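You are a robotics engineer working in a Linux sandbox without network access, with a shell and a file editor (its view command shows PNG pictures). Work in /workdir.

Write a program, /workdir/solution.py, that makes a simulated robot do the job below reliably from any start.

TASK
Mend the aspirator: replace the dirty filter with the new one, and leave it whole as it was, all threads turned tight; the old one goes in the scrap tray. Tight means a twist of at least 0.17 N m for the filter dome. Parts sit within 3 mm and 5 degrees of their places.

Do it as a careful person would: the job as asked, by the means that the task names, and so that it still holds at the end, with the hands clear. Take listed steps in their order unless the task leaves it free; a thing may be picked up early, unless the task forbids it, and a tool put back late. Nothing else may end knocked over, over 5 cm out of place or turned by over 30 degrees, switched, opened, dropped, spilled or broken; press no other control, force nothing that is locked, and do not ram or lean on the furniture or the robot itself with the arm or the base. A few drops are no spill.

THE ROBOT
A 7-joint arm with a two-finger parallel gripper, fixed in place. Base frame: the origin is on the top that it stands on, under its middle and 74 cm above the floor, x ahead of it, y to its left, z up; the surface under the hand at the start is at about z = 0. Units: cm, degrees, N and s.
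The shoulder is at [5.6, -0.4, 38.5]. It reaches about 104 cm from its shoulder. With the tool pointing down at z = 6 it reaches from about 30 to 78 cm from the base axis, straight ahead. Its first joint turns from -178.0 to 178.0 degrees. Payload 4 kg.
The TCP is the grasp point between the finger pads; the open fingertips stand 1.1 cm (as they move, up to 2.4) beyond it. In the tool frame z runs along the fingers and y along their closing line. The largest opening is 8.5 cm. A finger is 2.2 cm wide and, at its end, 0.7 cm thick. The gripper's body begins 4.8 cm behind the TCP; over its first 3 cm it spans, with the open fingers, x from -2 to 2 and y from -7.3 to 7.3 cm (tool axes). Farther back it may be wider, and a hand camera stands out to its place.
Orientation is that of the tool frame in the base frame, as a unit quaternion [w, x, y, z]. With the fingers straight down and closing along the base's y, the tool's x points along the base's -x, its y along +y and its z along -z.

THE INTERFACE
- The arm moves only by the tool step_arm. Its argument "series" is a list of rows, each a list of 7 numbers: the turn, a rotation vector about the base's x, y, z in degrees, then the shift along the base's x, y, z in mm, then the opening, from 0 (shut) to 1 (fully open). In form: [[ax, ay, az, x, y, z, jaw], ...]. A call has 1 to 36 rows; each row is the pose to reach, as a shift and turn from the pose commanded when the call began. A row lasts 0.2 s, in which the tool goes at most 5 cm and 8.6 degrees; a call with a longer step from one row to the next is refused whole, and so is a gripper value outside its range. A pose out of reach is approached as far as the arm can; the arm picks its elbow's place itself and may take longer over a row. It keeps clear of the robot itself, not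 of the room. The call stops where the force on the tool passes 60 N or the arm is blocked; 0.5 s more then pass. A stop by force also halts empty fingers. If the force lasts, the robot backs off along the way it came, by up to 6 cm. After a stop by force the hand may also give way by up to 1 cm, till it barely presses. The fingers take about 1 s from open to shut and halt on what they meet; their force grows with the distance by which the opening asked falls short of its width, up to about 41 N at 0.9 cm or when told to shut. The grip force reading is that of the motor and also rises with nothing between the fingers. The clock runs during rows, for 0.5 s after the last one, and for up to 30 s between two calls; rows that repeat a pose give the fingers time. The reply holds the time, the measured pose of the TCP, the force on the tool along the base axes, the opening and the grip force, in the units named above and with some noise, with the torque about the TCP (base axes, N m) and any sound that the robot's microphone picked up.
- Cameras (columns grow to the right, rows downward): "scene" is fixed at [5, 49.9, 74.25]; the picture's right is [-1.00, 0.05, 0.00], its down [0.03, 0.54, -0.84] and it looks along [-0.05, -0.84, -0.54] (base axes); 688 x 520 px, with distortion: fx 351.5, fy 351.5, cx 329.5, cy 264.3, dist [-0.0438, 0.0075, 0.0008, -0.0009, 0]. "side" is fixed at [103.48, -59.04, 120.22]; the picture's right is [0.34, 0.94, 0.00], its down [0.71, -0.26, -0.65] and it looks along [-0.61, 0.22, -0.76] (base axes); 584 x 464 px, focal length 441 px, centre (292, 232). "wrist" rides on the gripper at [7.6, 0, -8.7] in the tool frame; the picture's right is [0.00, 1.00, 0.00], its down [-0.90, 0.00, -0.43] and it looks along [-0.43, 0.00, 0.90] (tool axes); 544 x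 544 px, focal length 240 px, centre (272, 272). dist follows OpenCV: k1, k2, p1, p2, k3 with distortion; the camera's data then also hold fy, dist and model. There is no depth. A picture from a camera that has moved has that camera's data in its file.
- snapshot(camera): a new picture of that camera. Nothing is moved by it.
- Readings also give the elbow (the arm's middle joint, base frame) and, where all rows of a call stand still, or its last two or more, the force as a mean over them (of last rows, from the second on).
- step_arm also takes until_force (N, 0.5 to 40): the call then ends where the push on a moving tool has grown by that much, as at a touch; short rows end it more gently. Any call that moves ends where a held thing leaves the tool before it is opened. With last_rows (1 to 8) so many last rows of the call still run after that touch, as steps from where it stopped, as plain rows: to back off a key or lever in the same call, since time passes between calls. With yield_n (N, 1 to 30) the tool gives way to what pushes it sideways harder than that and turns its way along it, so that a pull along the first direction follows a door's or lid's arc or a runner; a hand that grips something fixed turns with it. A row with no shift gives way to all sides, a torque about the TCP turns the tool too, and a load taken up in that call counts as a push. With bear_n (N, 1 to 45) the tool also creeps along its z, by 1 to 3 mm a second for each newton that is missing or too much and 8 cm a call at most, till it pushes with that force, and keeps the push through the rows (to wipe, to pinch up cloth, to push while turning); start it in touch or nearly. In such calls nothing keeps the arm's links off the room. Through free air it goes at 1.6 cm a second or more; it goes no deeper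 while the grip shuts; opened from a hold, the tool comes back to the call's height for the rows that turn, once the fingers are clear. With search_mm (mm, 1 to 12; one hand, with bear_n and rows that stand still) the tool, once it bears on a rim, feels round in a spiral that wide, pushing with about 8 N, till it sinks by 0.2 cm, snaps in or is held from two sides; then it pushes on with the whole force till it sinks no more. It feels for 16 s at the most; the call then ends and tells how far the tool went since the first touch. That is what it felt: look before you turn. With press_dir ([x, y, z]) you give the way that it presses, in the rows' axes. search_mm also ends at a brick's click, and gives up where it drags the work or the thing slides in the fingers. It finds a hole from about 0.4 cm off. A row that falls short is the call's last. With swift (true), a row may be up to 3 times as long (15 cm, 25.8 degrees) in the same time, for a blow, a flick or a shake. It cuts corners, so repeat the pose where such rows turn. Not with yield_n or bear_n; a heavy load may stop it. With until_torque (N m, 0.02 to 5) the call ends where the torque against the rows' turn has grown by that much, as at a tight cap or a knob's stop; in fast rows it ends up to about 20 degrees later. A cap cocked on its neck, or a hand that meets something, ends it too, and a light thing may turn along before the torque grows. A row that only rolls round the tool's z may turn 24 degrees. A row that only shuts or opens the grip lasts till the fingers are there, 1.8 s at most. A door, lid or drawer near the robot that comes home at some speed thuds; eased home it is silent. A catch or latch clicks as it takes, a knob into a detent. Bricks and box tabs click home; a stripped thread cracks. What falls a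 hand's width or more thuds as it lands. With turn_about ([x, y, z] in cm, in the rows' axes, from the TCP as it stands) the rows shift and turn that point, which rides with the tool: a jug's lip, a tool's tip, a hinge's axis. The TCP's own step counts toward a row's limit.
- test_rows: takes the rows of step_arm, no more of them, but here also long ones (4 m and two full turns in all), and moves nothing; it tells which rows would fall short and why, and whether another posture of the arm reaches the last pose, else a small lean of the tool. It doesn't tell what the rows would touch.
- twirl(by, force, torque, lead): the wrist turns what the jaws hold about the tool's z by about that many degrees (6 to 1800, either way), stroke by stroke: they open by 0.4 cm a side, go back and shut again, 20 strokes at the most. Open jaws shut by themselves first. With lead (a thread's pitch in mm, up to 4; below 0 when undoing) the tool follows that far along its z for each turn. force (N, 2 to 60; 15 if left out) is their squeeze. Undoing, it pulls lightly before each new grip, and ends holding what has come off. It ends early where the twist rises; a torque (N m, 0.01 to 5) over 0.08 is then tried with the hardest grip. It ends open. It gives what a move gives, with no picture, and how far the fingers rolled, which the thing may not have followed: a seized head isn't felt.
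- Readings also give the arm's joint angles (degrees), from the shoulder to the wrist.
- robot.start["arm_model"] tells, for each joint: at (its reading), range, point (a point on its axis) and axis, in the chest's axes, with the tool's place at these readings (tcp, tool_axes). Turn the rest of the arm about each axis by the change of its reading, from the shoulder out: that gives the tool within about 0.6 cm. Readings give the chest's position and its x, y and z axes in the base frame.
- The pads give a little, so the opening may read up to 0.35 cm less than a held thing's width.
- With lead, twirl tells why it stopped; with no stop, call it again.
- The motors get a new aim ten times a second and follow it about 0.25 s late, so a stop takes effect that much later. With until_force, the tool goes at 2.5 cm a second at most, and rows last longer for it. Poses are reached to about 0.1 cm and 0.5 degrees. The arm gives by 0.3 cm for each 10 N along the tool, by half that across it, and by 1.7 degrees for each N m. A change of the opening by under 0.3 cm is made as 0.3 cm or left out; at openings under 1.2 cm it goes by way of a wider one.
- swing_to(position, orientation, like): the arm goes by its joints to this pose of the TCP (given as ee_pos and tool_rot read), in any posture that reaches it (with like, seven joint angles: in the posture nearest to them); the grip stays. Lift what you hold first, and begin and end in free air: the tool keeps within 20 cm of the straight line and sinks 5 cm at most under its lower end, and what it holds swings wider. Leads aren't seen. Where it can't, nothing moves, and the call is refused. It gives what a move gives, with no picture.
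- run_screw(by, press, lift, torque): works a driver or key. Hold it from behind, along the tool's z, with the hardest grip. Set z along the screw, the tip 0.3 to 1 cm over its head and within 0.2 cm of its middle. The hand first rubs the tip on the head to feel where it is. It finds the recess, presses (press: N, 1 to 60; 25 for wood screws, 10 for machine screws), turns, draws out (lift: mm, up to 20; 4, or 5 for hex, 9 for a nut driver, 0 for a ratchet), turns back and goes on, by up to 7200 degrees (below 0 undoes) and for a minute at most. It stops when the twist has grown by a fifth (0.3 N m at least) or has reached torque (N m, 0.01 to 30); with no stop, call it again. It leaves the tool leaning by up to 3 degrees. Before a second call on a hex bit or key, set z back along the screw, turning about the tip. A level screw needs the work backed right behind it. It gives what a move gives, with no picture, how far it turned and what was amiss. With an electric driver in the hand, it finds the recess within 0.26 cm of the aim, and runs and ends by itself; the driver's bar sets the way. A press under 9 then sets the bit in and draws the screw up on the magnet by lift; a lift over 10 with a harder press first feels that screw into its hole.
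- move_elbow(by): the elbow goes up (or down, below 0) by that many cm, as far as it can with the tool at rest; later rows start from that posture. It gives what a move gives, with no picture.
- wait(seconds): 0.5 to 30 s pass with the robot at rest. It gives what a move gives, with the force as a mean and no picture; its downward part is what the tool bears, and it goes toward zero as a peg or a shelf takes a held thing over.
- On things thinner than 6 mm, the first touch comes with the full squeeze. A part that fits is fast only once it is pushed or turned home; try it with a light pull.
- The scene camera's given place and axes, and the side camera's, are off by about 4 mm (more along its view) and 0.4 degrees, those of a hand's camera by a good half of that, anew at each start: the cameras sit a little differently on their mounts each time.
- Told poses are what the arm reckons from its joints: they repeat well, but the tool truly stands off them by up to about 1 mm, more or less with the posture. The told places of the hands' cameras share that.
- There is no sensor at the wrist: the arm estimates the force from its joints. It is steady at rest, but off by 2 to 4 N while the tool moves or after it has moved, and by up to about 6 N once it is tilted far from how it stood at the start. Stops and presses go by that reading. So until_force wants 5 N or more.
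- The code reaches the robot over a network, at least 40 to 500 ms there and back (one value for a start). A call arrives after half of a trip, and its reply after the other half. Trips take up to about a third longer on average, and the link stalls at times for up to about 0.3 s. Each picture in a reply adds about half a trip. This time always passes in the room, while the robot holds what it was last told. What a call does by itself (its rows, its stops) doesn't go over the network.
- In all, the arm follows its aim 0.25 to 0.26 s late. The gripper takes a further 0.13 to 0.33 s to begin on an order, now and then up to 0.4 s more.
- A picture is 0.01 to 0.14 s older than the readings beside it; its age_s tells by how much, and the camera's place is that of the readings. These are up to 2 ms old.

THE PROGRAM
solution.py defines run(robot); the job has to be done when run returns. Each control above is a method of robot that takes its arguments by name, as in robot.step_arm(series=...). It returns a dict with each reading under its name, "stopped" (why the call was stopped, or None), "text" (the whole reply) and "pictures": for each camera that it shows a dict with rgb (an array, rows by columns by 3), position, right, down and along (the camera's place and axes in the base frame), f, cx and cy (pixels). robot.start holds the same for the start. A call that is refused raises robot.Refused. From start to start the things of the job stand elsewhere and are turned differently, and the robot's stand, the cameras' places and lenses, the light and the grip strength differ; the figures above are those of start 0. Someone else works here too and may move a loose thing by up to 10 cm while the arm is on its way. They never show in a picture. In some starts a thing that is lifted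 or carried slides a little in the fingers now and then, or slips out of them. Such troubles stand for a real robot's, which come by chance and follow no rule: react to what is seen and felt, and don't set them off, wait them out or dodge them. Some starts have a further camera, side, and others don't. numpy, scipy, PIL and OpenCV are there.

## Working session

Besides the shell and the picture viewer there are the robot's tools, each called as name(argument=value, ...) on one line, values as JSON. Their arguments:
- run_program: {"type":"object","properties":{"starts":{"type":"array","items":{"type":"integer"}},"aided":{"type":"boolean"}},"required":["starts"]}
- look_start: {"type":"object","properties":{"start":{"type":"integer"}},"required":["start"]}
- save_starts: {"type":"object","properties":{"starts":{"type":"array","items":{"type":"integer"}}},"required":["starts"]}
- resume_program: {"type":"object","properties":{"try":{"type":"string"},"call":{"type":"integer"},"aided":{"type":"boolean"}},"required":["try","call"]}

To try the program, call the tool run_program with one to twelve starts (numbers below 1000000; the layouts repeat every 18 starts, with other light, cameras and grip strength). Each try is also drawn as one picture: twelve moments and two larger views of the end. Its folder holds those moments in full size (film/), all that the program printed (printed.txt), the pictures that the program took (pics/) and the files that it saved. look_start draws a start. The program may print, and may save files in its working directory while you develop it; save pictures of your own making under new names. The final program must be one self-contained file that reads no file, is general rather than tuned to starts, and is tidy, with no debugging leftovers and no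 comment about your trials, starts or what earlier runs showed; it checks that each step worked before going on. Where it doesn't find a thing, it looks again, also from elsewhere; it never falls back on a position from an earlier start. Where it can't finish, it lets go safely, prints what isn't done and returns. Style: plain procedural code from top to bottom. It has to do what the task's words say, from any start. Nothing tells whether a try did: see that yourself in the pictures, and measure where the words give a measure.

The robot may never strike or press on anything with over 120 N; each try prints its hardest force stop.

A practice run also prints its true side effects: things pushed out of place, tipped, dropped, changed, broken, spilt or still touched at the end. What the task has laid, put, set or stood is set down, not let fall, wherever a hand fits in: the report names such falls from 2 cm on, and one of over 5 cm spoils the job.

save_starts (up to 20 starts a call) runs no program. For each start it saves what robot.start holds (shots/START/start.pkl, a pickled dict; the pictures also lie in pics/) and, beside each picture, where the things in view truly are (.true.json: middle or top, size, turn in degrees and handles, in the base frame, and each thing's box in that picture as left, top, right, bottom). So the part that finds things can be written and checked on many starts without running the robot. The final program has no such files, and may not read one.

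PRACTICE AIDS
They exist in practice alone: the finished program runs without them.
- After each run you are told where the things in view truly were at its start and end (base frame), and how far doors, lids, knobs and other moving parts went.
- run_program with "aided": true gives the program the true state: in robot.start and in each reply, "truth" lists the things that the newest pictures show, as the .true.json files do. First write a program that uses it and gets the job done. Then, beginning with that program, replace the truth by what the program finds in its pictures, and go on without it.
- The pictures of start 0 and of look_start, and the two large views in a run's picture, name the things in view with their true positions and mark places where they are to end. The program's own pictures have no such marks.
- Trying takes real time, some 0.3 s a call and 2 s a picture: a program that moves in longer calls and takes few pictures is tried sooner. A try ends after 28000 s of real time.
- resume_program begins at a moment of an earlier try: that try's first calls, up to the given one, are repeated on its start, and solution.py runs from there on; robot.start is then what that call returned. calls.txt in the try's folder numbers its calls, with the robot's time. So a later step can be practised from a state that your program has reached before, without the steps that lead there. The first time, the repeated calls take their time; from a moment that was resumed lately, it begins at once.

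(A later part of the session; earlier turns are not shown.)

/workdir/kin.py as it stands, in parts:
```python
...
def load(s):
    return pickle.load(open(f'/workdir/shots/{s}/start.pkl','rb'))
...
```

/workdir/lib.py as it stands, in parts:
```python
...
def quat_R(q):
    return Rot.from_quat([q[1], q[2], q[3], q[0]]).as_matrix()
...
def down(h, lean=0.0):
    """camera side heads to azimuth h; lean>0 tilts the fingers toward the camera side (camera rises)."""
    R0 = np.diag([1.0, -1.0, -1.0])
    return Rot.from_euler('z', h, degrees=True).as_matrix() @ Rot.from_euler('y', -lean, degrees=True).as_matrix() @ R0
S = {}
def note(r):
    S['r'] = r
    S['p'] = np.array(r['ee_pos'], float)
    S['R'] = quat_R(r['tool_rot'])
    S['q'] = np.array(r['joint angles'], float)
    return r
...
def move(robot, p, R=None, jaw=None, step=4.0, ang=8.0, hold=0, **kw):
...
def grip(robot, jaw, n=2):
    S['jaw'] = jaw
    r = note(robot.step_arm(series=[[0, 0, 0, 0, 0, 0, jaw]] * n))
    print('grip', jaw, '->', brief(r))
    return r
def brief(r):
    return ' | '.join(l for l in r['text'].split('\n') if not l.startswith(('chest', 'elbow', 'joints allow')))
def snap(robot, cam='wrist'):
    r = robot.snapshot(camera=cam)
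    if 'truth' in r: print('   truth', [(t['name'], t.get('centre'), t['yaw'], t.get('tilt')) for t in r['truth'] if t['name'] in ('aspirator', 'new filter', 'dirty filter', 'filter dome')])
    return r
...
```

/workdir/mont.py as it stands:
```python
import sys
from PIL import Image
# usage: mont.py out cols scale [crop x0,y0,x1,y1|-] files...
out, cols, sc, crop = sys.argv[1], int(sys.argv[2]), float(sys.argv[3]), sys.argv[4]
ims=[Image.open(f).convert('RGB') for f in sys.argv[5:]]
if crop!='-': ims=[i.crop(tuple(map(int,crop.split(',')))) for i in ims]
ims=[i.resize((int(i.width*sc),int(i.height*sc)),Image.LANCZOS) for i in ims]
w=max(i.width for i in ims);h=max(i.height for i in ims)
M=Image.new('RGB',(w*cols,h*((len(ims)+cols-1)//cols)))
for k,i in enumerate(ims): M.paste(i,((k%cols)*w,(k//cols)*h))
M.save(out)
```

View /workdir/a.png

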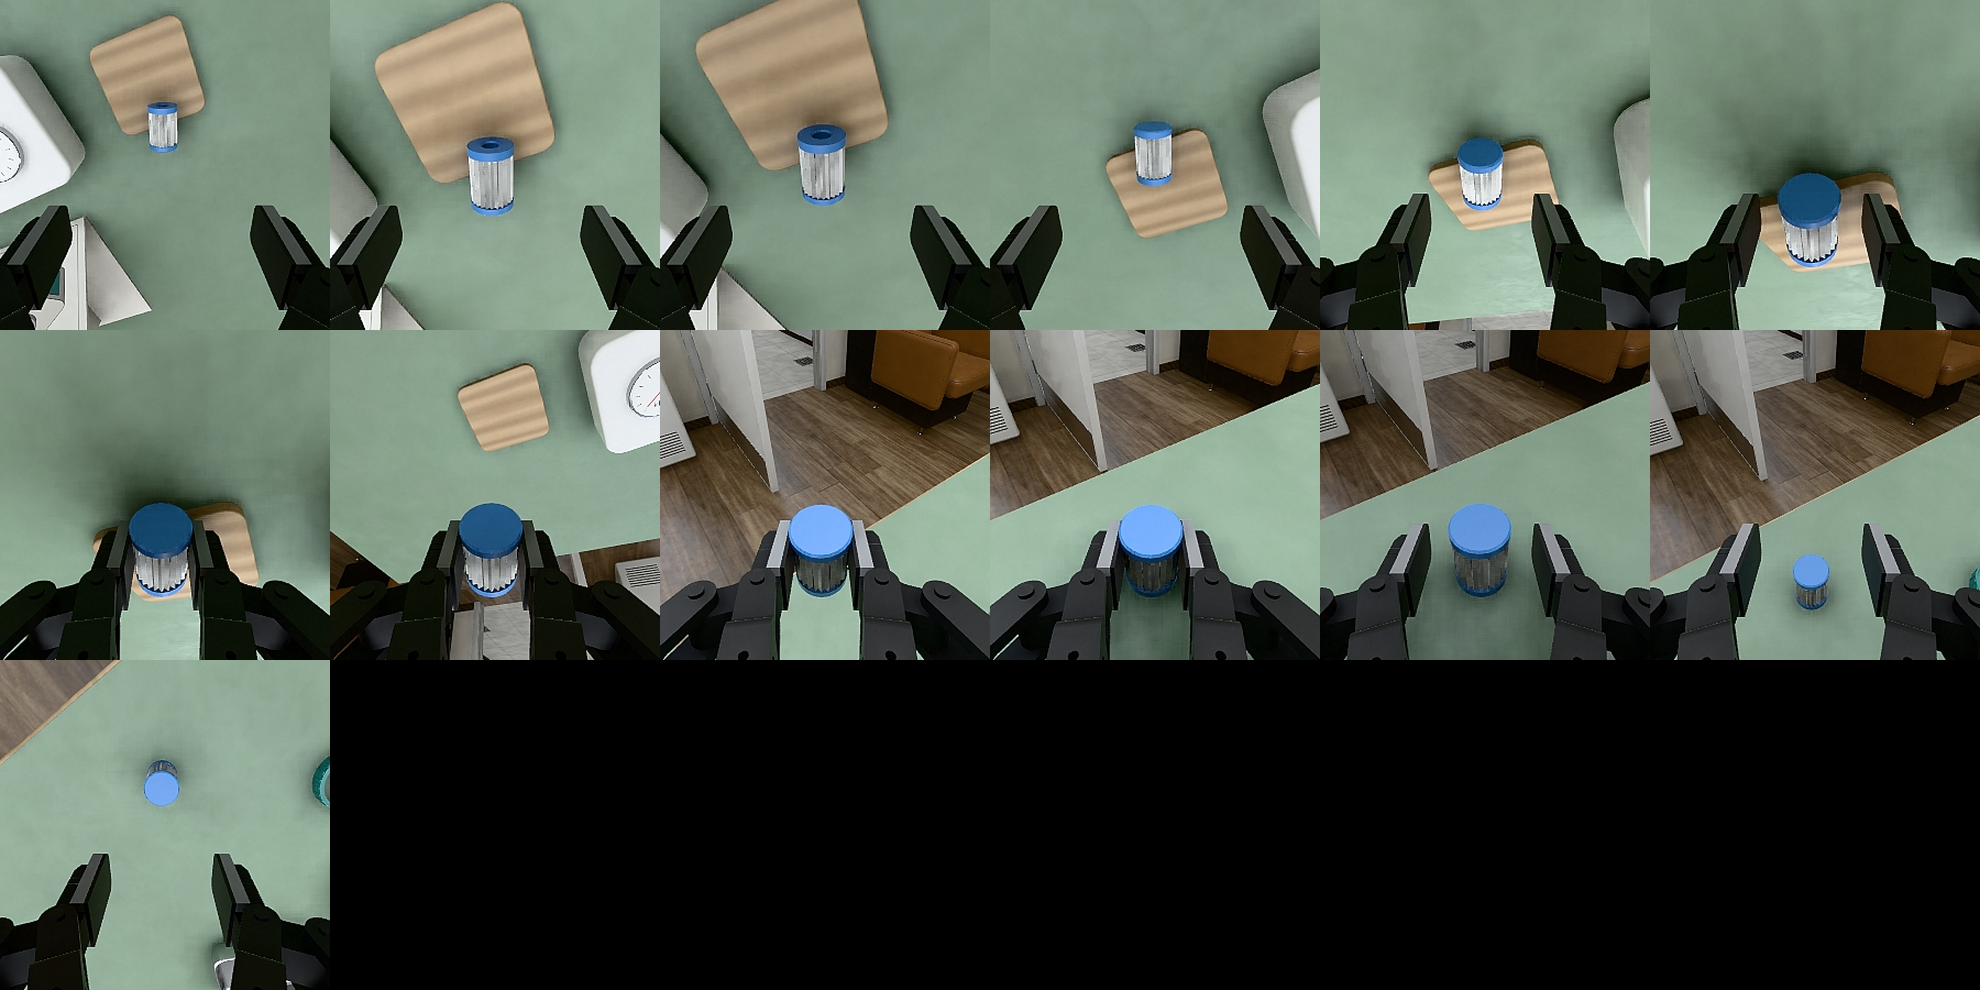

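View /workdir/b.png

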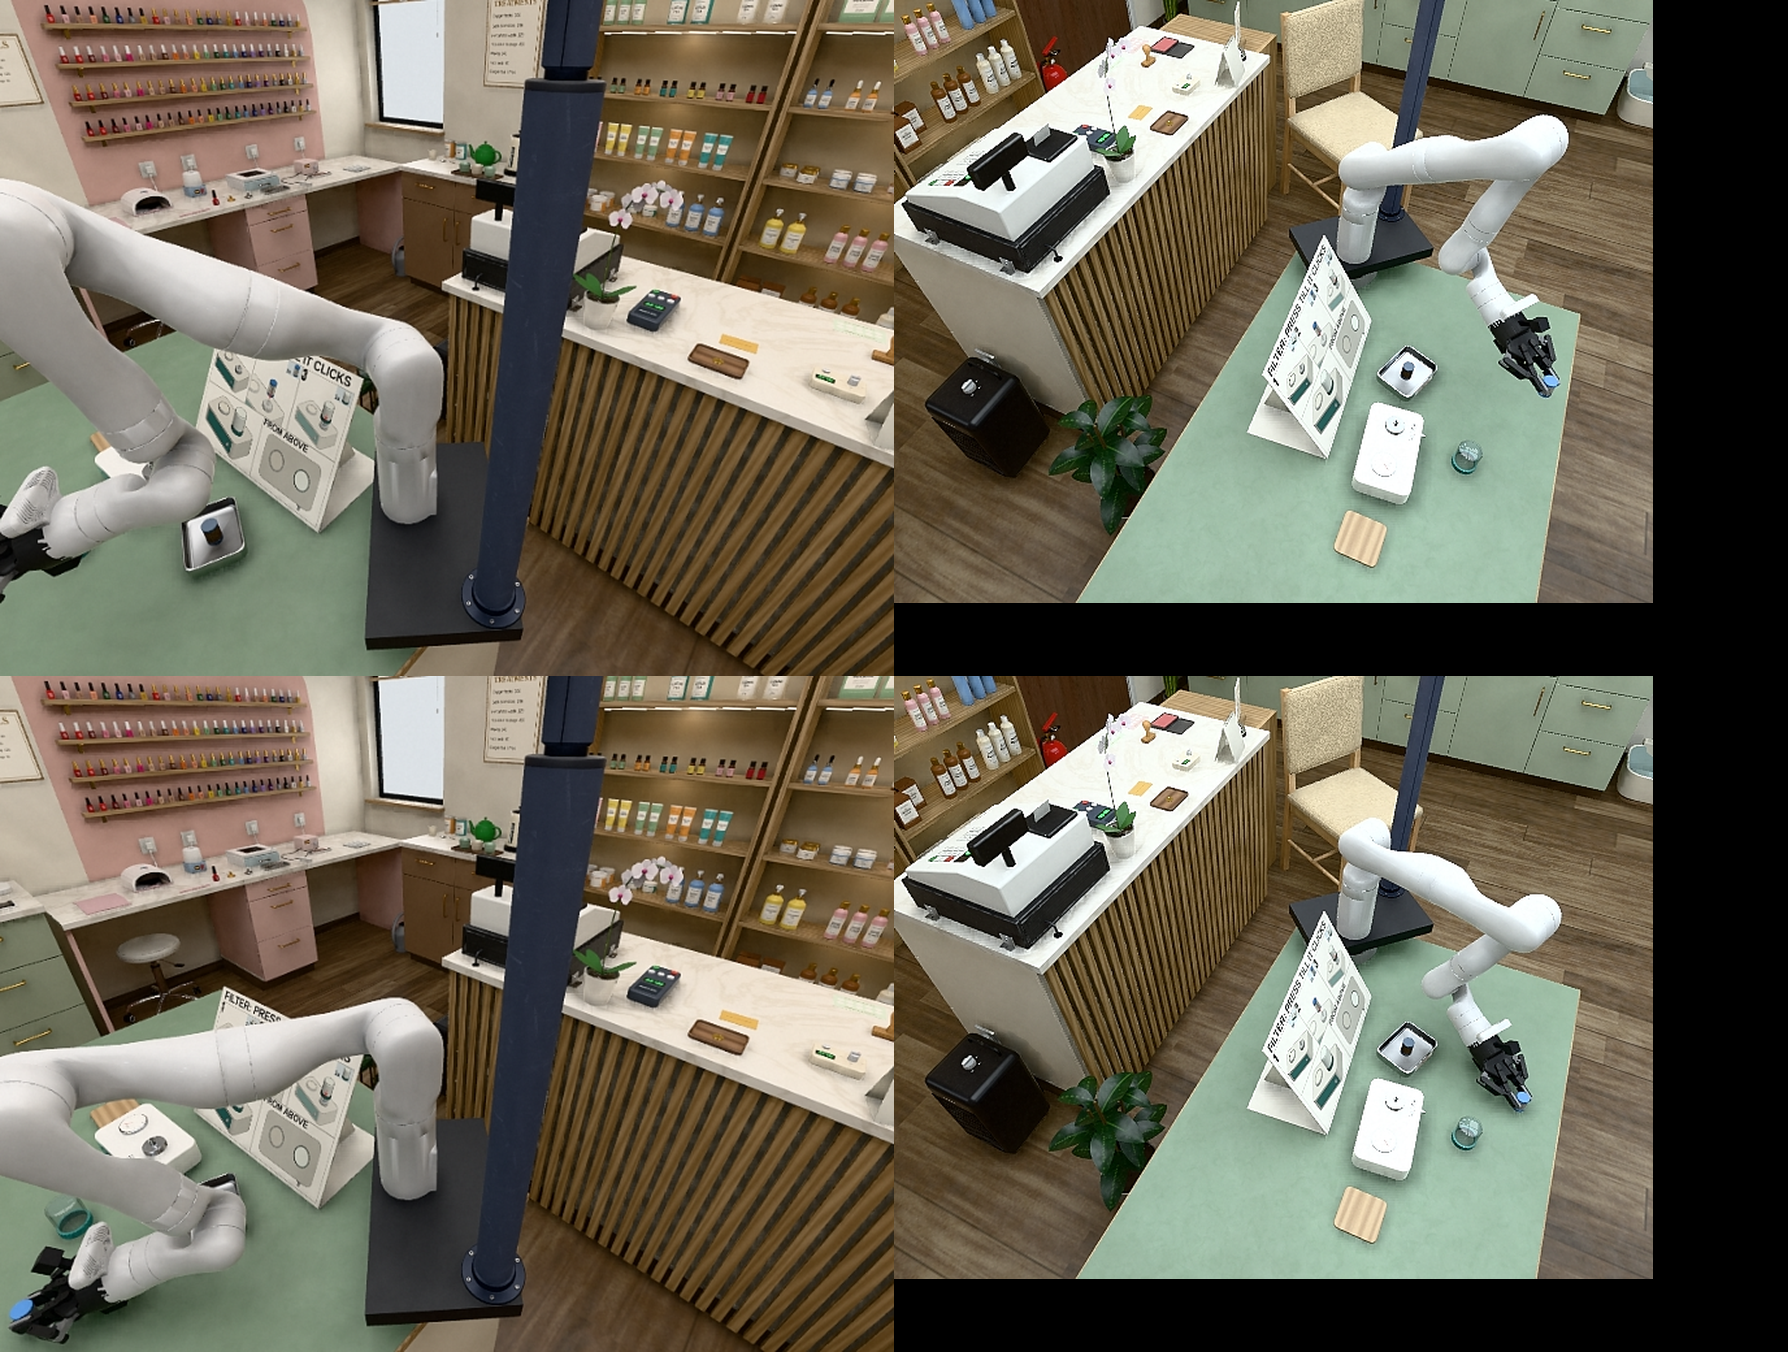

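```bash
cd /workdir; cat runs/006_start0/calls.txt | tail -1; cat > ex6.py <<'E'
def run(robot):
    note(robot.start); S['jaw'] = 0.6
    move(robot, [63.4, 16.3, 8], down(50)); snap(robot)
    move(robot, [63.4, 16.3, 3.8], down(50), step=1); snap(robot)
    grip(robot, 0.2); snap(robot)
    move(robot, [63.4, 16.3, 15], down(50))
    move(robot, [55.3, -12.5, 15], down(50)); snap(robot)
    move(robot, [55.3, -12.5, 12.8], down(50), step=1); snap(robot)
    move(robot, [55.3, -12.5, 10.0], down(50), step=0.1, until_force=6); snap(robot)
    for k in range(6):
        r = move(robot, S['p'] - [0, 0, 0.2 + 0.1 * k], step=0.1, hold=2)
        if r['force'][2] > 30: break
    snap(robot)
    move(robot, S['p'] + [0, 0, 0.7], step=0.1)
    grip(robot, 0.6); snap(robot)
    move(robot, [55.3, -12.5, 18], down(50), jaw=1); snap(robot)
    move(robot, [66.1, 0, 18], down(50), jaw=1); snap(robot)
    move(robot, [66.1, 0, 4.2], down(50), jaw=1); snap(robot)
    grip(robot, 0.5); snap(robot)
    move(robot, [66.1, 0, 18], down(50))
    move(robot, [55.3, -12.5, 18], down(50)); snap(robot)
    move(robot, [55.3, -12.5, 12.5], down(50), step=1)
    move(robot, [55.3, -12.5, 10.0], down(50), step=0.1, until_force=6); snap(robot)
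    for k in range(3):
        r = note(robot.twirl(by=1080, force=25, lead=4, torque=0.3)); print(brief(r)); snap(robot)
        if 'stopped' in r['text']: break
E
cat lib.py ex6.py > solution.py
```

```text
100 238.8 s snapshot
```

resume_program(try="runs/006_start0", call=100, aided=true)

```text
start 0: the program ran to its end; ended at 462 s after 163 calls; force stops 0; side effects: none; picture: runs/007_start0/film.png
truly, at the start (base frame, cm): aspirator middle [59.4, -15.1, 4.2], turned 141.0 degrees; new filter middle [70.0, -31.7, 2.3], turned -154.0 degrees; filter dome middle [55.3, -12.5, 9.1], turned 141.0 degrees; dirty filter middle [55.3, -12.5, 9.1], turned 141.0 degrees; scrap tray top [41.4, -1.0, 0.4], turned 115.0 degrees; filter leaflet middle [32.7, -22.1, 13.3], turned 140.0 degrees
truly, at the end (base frame, cm): aspirator middle [59.4, -15.1, 4.2], turned 141.0 degrees; new filter middle [72.9, -46.4, 1.4], turned 101.0 degrees; filter dome middle [66.1, 0.0, 3.3], turned 143.0 degrees; dirty filter middle [41.3, -1.1, 2.5], turned 152.0 degrees; scrap tray top [41.4, -1.0, 0.4], turned 115.0 degrees; scrap tray middle [41.4, -1.0, 1.4], turned 115.0 degrees; filter leaflet middle [32.7, -22.1, 13.3], turned 140.0 degrees; filter board middle [73.1, -28.7, 0.5], turned 136.0 degrees
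| tool_rot: [0.1, 0.699, 0.697, 0.12] | force: [-2.1, -0.9, -1.1] | moment: [0.14, -0.46, 0.02] | grip_width: 4.28 | grasp_force: 0.0 | joint angles: [9.9, 49.4, 35.9, 116.1, -89.0, 31.4, -175.7] | out of reach, approached as far as the arm can: row 1 (row 1: joint 7 at its end (1 is at the shoulder); short by 2.8 cm and 7.0 degrees)
move [ 55.3 -12.5  18. ] -> time: 455.1 | ee_pos: [54.66, -9.3, 9.54] | tool_rot: [0.101, 0.702, 0.694, 0.121] | force: [-1.8, -0.3, -0.9] | moment: [0.07, -0.22, 0.04] | grip_width: 4.28 | grasp_force: 0.1 | joint angles: [8.3, 48.6, 33.3, 116.2, -88.3, 29.2, -176.2] | out of reach, approached as far as the arm can: row 1 (row 1: joint 7 at its end (1 is at the shoulder); short by 1.4 cm and 7.0 degrees)
   truth [('aspirator', [59.4, -15.1, 4.2], 141.0, 0), ('new filter', [72.9, -46.4, 1.4], 101.0, 90), ('filter dome', [66.1, 0.0, 3.3], 143.0, 0), ('dirty filter', [41.3, -1.1, 2.5], 152.0, 0)]
move [ 55.3 -12.5  12.5] -> time: 456.6 | ee_pos: [54.63, -9.3, 9.6] | tool_rot: [0.103, 0.704, 0.692, 0.122] | force: [-1.6, 0.7, -0.6] | moment: [-0.1, -0.21, -0.04] | grip_width: 4.28 | grasp_force: 0.1 | joint angles: [8.2, 48.4, 33.2, 116.5, -89.4, 29.0, -175.4] | out of reach, approached as far as the arm can: row 1 (row 1: joint 7 at its end (1 is at the shoulder); short by 0.7 cm and 7.0 degrees)
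move [ 55.3 -12.5  10. ] -> time: 457.9 | ee_pos: [54.55, -9.43, 9.47] | tool_rot: [0.104, 0.71, 0.686, 0.12] | force: [-1.4, 0.7, -0.3] | moment: [-0.05, -0.2, -0.07] | grip_width: 4.28 | grasp_force: 0.1 | joint angles: [6.3, 47.7, 30.1, 116.6, -89.0, 26.3, -176.0] | out of reach, approached as far as the arm can: row 3 (row 3: joint 7 at its end (1 is at the shoulder); short by 0.3 cm and 3.0 degrees)
   truth [('aspirator', [59.4, -15.1, 4.2], 141.0, 0), ('new filter', [72.9, -46.4, 1.4], 101.0, 90), ('filter dome', [66.1, 0.0, 3.3], 143.0, 0), ('dirty filter', [41.3, -1.1, 2.5], 152.0, 0)]
time: 461.6 | ee_pos: [54.54, -9.42, 9.45] | tool_rot: [0.104, 0.71, 0.686, 0.12] | force: [-1.6, 0.8, -0.3] | mean force: [-1.6, 0.71, -0.18] | moment: [-0.08, -0.24, -0.08] | grip_width: 0.0 | grasp_force: 30.5 | joint angles: [6.3, 47.7, 30.1, 116.6, -89.0, 26.3, -176.0] | fingers rolled: 0.0 | strokes: 0 | stopped: the jaws are shut, and hold nothing
   truth [('aspirator', [59.4, -15.1, 4.2], 141.0, 0), ('new filter', [72.9, -46.4, 1.4], 101.0, 90), ('filter dome', [66.1, 0.0, 3.3], 143.0, 0), ('dirty filter', [41.3, -1.1, 2.5], 152.0, 0)]
```

```bash
cd /workdir; wc -l runs/007_start0/calls.txt; head -3 runs/007_start0/calls.txt; sed -n '60,104p' runs/007_start0/calls.txt | tr '\n' ';'; echo; sed -n '60,104p' runs/006_start0/calls.txt | tr '\n' ';'; echo;  sed 's/| tool_rot[^|]*//; s/| moment[^|]*//' runs/007_start0/printed.txt | sed "s/('aspirator[^)]*)//; s/('filter dome.*//" | cut -c1-240 | head -12; diff solution.py runs/007_start0/solution.py | head
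```

```text
263 runs/007_start0/calls.txt
1 1.1 s step_arm
2 11.1 s swing_to
3 11.4 s snapshot
60 174.8 s step_arm;61 175.2 s snapshot;62 176.5 s step_arm;63 176.8 s snapshot;64 178.9 s step_arm;65 179.2 s snapshot;66 181.3 s step_arm;67 182.8 s step_arm;68 186.7 s swing_to;69 187.0 s snapshot;70 189.3 s step_arm;71 189.6 s snapshot;72 191.5 s step_arm;73 191.8 s snapshot;74 193.5 s step_arm;75 196.7 s step_arm;76 199.9 s step_arm;77 200.2 s snapshot;78 202.5 s step_arm;79 202.8 s snapshot;80 205.1 s step_arm;81 205.4 s snapshot;82 207.6 s step_arm;83 207.9 s snapshot;84 209.8 s step_arm;85 210.1 s snapshot;86 210.6 s swing_to;87 210.8 s snapshot;88 211.3 s snapshot;89 211.8 s snapshot;90 213.5 s step_arm;91 219.5 s step_arm;92 219.8 s snapshot;93 220.3 s snapshot;94 220.7 s snapshot;95 222.7 s step_arm;96 223.0 s snapshot;97 224.7 s step_arm;98 225.0 s snapshot;99 227.4 s step_arm;100 227.7 s snapshot;101 231.6 s step_arm;102 231.9 s snapshot;103 233.0 s step_arm;104 233.3 s snapshot;
60 174.8 s step_arm;61 175.2 s snapshot;62 176.5 s step_arm;63 176.8 s snapshot;64 178.9 s step_arm;65 179.2 s snapshot;66 181.3 s step_arm;67 182.8 s step_arm;68 186.7 s swing_to;69 187.0 s snapshot;70 189.3 s step_arm;71 189.6 s snapshot;72 191.5 s step_arm;73 191.8 s snapshot;74 193.5 s step_arm;75 196.7 s step_arm;76 199.9 s step_arm;77 200.2 s snapshot;78 202.5 s step_arm;79 202.8 s snapshot;80 205.1 s step_arm;81 205.4 s snapshot;82 207.6 s step_arm;83 207.9 s snapshot;84 209.8 s step_arm;85 210.1 s snapshot;86 222.2 s swing_to;87 222.4 s snapshot;88 222.9 s snapshot;89 223.4 s snapshot;90 225.1 s step_arm;91 229.4 s step_arm;92 229.7 s snapshot;93 230.2 s snapshot;94 230.6 s snapshot;95 232.6 s step_arm;96 232.9 s snapshot;97 234.4 s step_arm;98 234.7 s snapshot;99 238.6 s step_arm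;100 238.8 s snapshot;
move [63.4 16.3  8. ] -> time: 231.6 | ee_pos: [65.49, -10.2, 12.22] | force: [-1.5, 1.5, 0.1] | grip_width: 5.12 | grasp_force: 0.0 | joint angles: [17.6, 85.7, 93.5, 68.0, -89.0, 99.4, -175.5] | out of reach, approached as far as the arm 
   truth [, ('new filter', [72.9, -46.4, 1.4], 101.0, 90), 
move [63.4 16.3  3.8] -> time: 233.0 | ee_pos: [65.5, -10.22, 12.25] | force: [-1.6, 1.5, 0.2] | grip_width: 5.12 | grasp_force: 0.2 | joint angles: [17.6, 85.6, 93.4, 68.0, -88.9, 99.4, -175.5] | out of reach, approached as far as the arm 
   truth [, ('new filter', [72.9, -46.4, 1.4], 101.0, 90), 
grip 0.2 -> time: 235.5 | ee_pos: [65.49, -10.22, 12.24] | force: [-1.5, 1.4, 0.1] | mean force: [-1.52, 1.49, 0.14] | grip_width: 1.72 | grasp_force: 0.0 | joint angles: [17.6, 85.6, 93.4, 68.0, -88.9, 99.4, -175.5]
   truth [, ('new filter', [72.9, -46.4, 1.4], 101.0, 90), 
move [63.4 16.3 15. ] -> time: 236.9 | ee_pos: [65.49, -10.22, 12.24] | force: [-1.5, 1.6, 0.0] | grip_width: 1.72 | grasp_force: 0.2 | joint angles: [17.6, 85.6, 93.4, 68.0, -88.9, 99.4, -175.5] | out of reach, approached as far as the arm
move [ 55.3 -12.5  15. ] -> time: 237.9 | ee_pos: [65.49, -10.22, 12.24] | force: [-1.5, 1.4, 0.2] | grip_width: 1.72 | grasp_force: 0.0 | joint angles: [17.6, 85.6, 93.4, 68.0, -88.9, 99.4, -175.5] | out of reach, approached as far as the 
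   truth [, ('new filter', [72.9, -46.4, 1.4], 101.0, 90), 
move [ 55.3 -12.5  12.8] -> time: 239.3 | ee_pos: [65.49, -10.22, 12.24] | force: [-1.6, 1.4, 0.1] | grip_width: 1.72 | grasp_force: 0.1 | joint angles: [17.6, 85.6, 93.4, 68.0, -88.9, 99.4, -175.5] | out of reach, approached as far as the 
   truth [, ('new filter', [72.9, -46.4, 1.4], 101.0, 90), 
move [ 55.3 -12.5  10. ] -> time: 427.7 | ee_pos: [54.53, -9.26, 11.16] | force: [-1.9, 1.6, -0.4] | grip_width: 1.72 | grasp_force: 0.1 | joint angles: [15.6, 50.2, 45.4, 116.9, -88.7, 38.5, -175.4] | out of reach, approached as far as the
```

View /workdir/runs/007_start0/film.png

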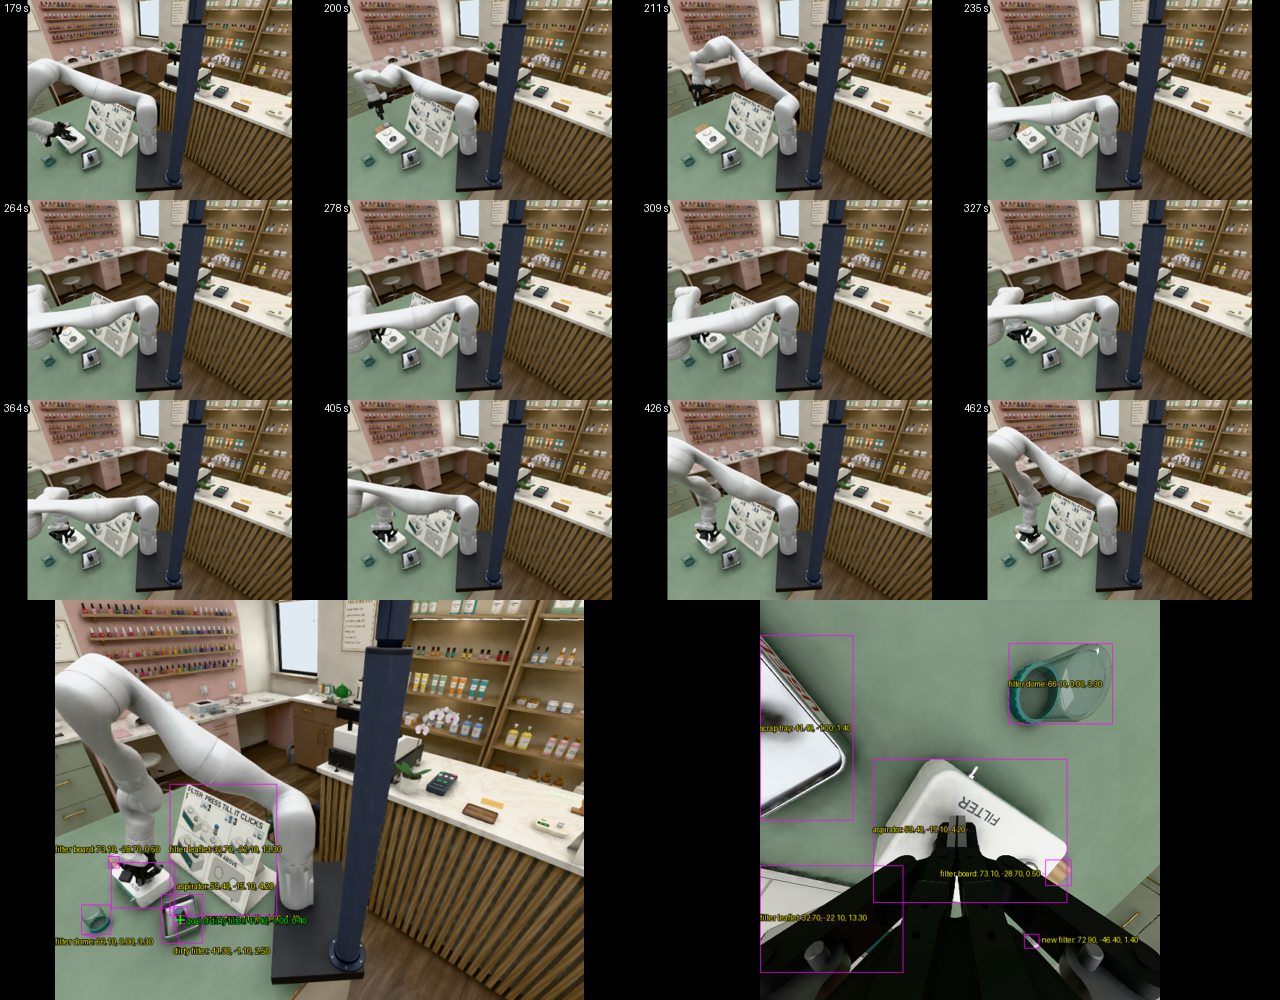

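```bash
cd /workdir; ls runs/007_start0/pics | head -20 | tr '\n' ' '; echo; ls runs/007_start0/film; ls runs/006_start0/pics | tr '\n' ' ' | cut -c1-600; python3 mont.py a.png 3 0.95 - $(ls runs/007_start0/film/* | head -6)
```

```text
123_wrist.json 123_wrist.png 125_wrist.json 125_wrist.png 127_wrist.json 127_wrist.png 130_wrist.json 130_wrist.png 133_wrist.json 133_wrist.png 135_wrist.json 135_wrist.png 272_wrist.json 272_wrist.png 279_wrist.json 279_wrist.png 282_wrist.json 282_wrist.png 284_wrist.json 284_wrist.png 
00_179s.png
01_200s.png
02_211s.png
03_235s.png
04_264s.png
05_278s.png
06_309s.png
07_327s.png
08_364s.png
09_405s.png
10_426s.png
11_462s.png
086_wrist.json 086_wrist.png 089_wrist.json 089_wrist.png 091_wrist.json 091_wrist.png 096_wrist.json 096_wrist.png 098_wrist.json 098_wrist.png 100_wrist.json 100_wrist.png 102_wrist.json 102_wrist.png 104_wrist.json 104_wrist.png 107_wrist.json 107_wrist.png 108_scene.json 108_scene.png 109_side.json 109_side.png 112_wrist.json 112_wrist.png 113_scene.json 113_scene.png 114_side.json 114_side.png 116_wrist.json 116_wrist.png 118_wrist.json 118_wrist.png 120_wrist.json 120_wrist.png 
```

View /workdir/a.png

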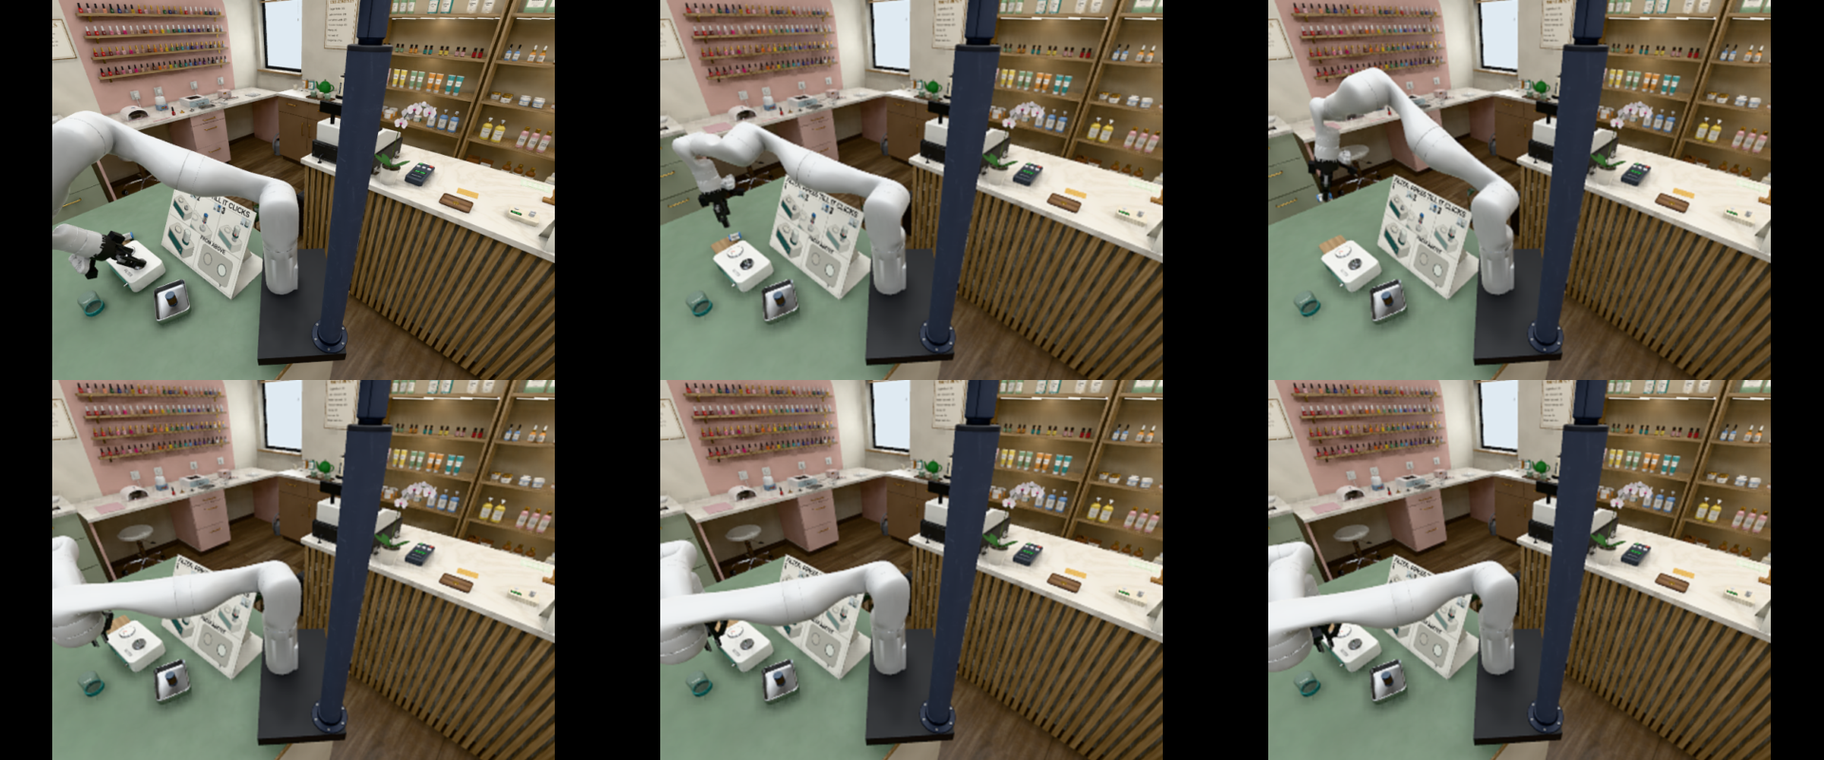

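```bash
cd /workdir; cat > geo.py <<'E'
import numpy as np, cv2, json, glob, pickle
from PIL import Image
def loadpic(path):
    c=json.load(open(path.replace('.png','.json')))
    c={k:(np.array(v) if isinstance(v,list) else v) for k,v in c.items()}
    c['rgb']=np.array(Image.open(path).convert('RGB')); return c
def project(c,P):
    d=np.asarray(P,float)-c['position']
    z=d@c['along']; x=d@c['right']/z; y=d@c['down']/z
    if 'dist' in c:
        k1,k2,p1,p2,k3=c['dist']; r=x*x+y*y; g=1+r*(k1+r*(k2+r*k3))
        x,y=x*g+2*p1*x*y+p2*(r+2*x*x),y*g+p1*(r+2*y*y)+2*p2*x*y
    return np.stack([c['f']*x+c['cx'],c.get('fy',c['f'])*y+c['cy']],-1)
def truth(s):
    th={}
    for f in glob.glob(f'shots/{s}/pics/*.true.json'):
        for t in json.load(open(f))['things']:
            if 'centre' in t or t['name'] not in th: th[t['name']]=t
    return th
def local(t,P):
    a=np.radians(t['yaw']); c=np.array(t.get('centre',t.get('top')),float); c[2]=0
    return np.asarray(P,float)@np.array([[np.cos(a),np.sin(a),0],[-np.sin(a),np.cos(a),0],[0,0,1]])+c
def draw(c,lines,sc=2,col=(255,0,0),im=None):
    if im is None: im=cv2.resize(c['rgb'],None,fx=sc,fy=sc,interpolation=cv2.INTER_CUBIC)
    for L in lines:
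        L=np.asarray(L,float)
        cv2.polylines(im,[np.int32(project(c,L)*sc*16-8)],False,col,1,cv2.LINE_AA,4)
    return im
def warp(c,t,z,ext=13,res=0.04):
    g=np.arange(-ext,ext,res)+res/2; X,Y=np.meshgrid(g,-g)
    uv=project(c,local(t,np.stack([X,Y,X*0+z],-1))).astype(np.float32)-0.5
    return cv2.remap(c['rgb'],uv[...,0],uv[...,1],cv2.INTER_CUBIC)
E
python3 - <<'E'
from geo import *
T=truth(0)
c=loadpic('runs/003_start0/pics/004_wrist.png')
P=sorted(glob.glob('runs/005_start0/pics/*wrist.png'))
c2=loadpic(P[-3])
ims=[warp(c,T['aspirator'],5.8),warp(c2,T['aspirator'],5.8)]
for im in ims:
    for k in range(-12,13,2):
        p=int((k+13)/0.04); cv2.line(im,(p,0),(p,8),(255,0,0)); cv2.line(im,(0,p),(8,p),(255,0,0))
    cv2.rectangle(im,(int(3/.04),int(7/.04)),(int(23/.04),int(19/.04)),(255,0,0))
Image.fromarray(np.hstack(ims)).save('a.png')
ims=[]
for s,cam in ((2,'scene'),(1,'scene'),(5,'scene'),(0,'side')):
    T=truth(s); 
    if s==1: continue
    c=loadpic(f'shots/{s}/pics/000_{cam}.png'); L=T['filter leaflet']
    ls=[local(L,[[-21,-9.65,0],[21,-9.65,0],[21,0,26.5],[-21,0,26.5],[-21,-9.65,0]]),local(L,[[-21,-9.65,0],[-21,9.65,0],[21,9.65,0],[21,-9.65,0]])]
    im=draw(c,ls,2); uv=project(c,[L['centre']])[0]*2; x0=int(np.clip(uv[0]-320,0,im.shape[1]-640)); y0=int(np.clip(uv[1]-280,0,im.shape[0]-560))
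    ims.append(im[y0:y0+560,x0:x0+640])
Image.fromarray(np.hstack(ims)).save('b.png')
E
```

```text
(no output)
```

View /workdir/a.png

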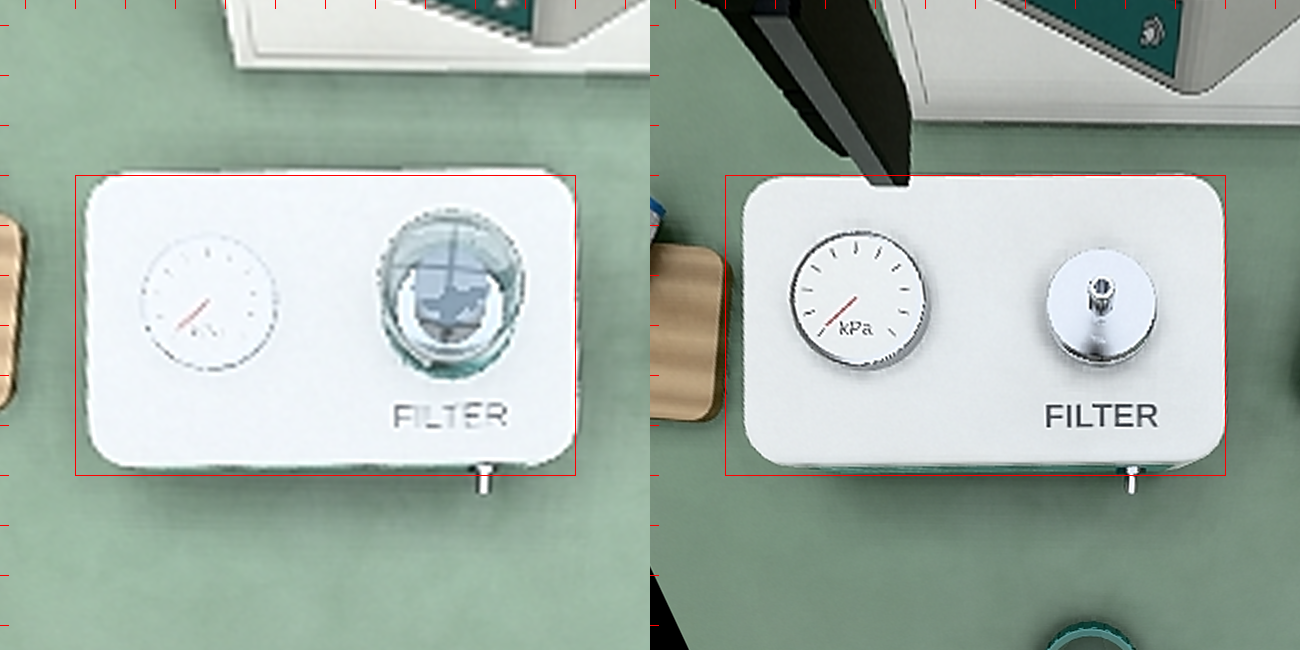

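View /workdir/b.png

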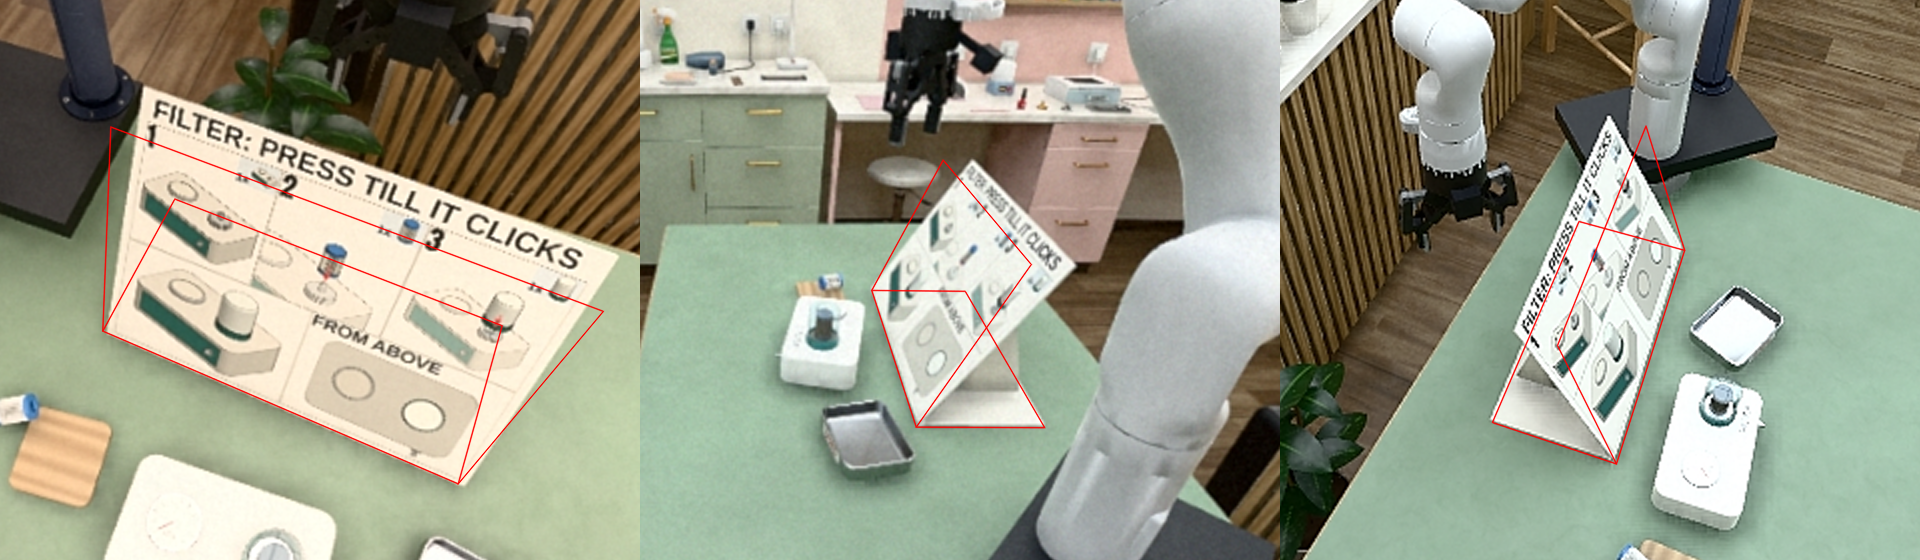

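```bash
cd /workdir; python3 - <<'E'
from geo import *
from lib import quat_R
import itertools
def box(x,y,z):
    V=np.array(list(itertools.product(x,y,z)),float)
    return [V[[i,j]] for i in range(8) for j in range(i) if bin(i^j).count('1')==1]
B=box((-1.1,1.1),(-5,5),(-2.6,1.1))+box((-2,2),(-7.3,7.3),(-7.8,-3))+box((-3.8,3.8),(-4.5,4.5),(-14,-7.8))+box((5.6,10.2),(-2,2),(-12,-7.2))+box((3,9),(-4.8,4.8),(-18.5,-14.2))
ims=[]
for s,cam in ((10,'scene'),(3,'scene'),(4,'scene'),(9,'scene'),(6,'scene'),(15,'scene')):
    d=pickle.load(open(f'shots/{s}/start.pkl','rb')); c=d['pictures'][cam]
    R=quat_R(d['tool_rot']); p=np.array(d['ee_pos'])
    im=draw(c,[L@R.T+p for L in B],2.5); uv=project(c,[p-9*R[:,2]])[0]*2.5; x0=int(np.clip(uv[0]-260,0,im.shape[1]-520)); y0=int(np.clip(uv[1]-260,0,im.shape[0]-520))
    ims.append(im[y0:y0+520,x0:x0+520])
Image.fromarray(np.vstack([np.hstack(ims[:3]),np.hstack(ims[3:])])).save('b.png')
E
```

```text
(no output)
```

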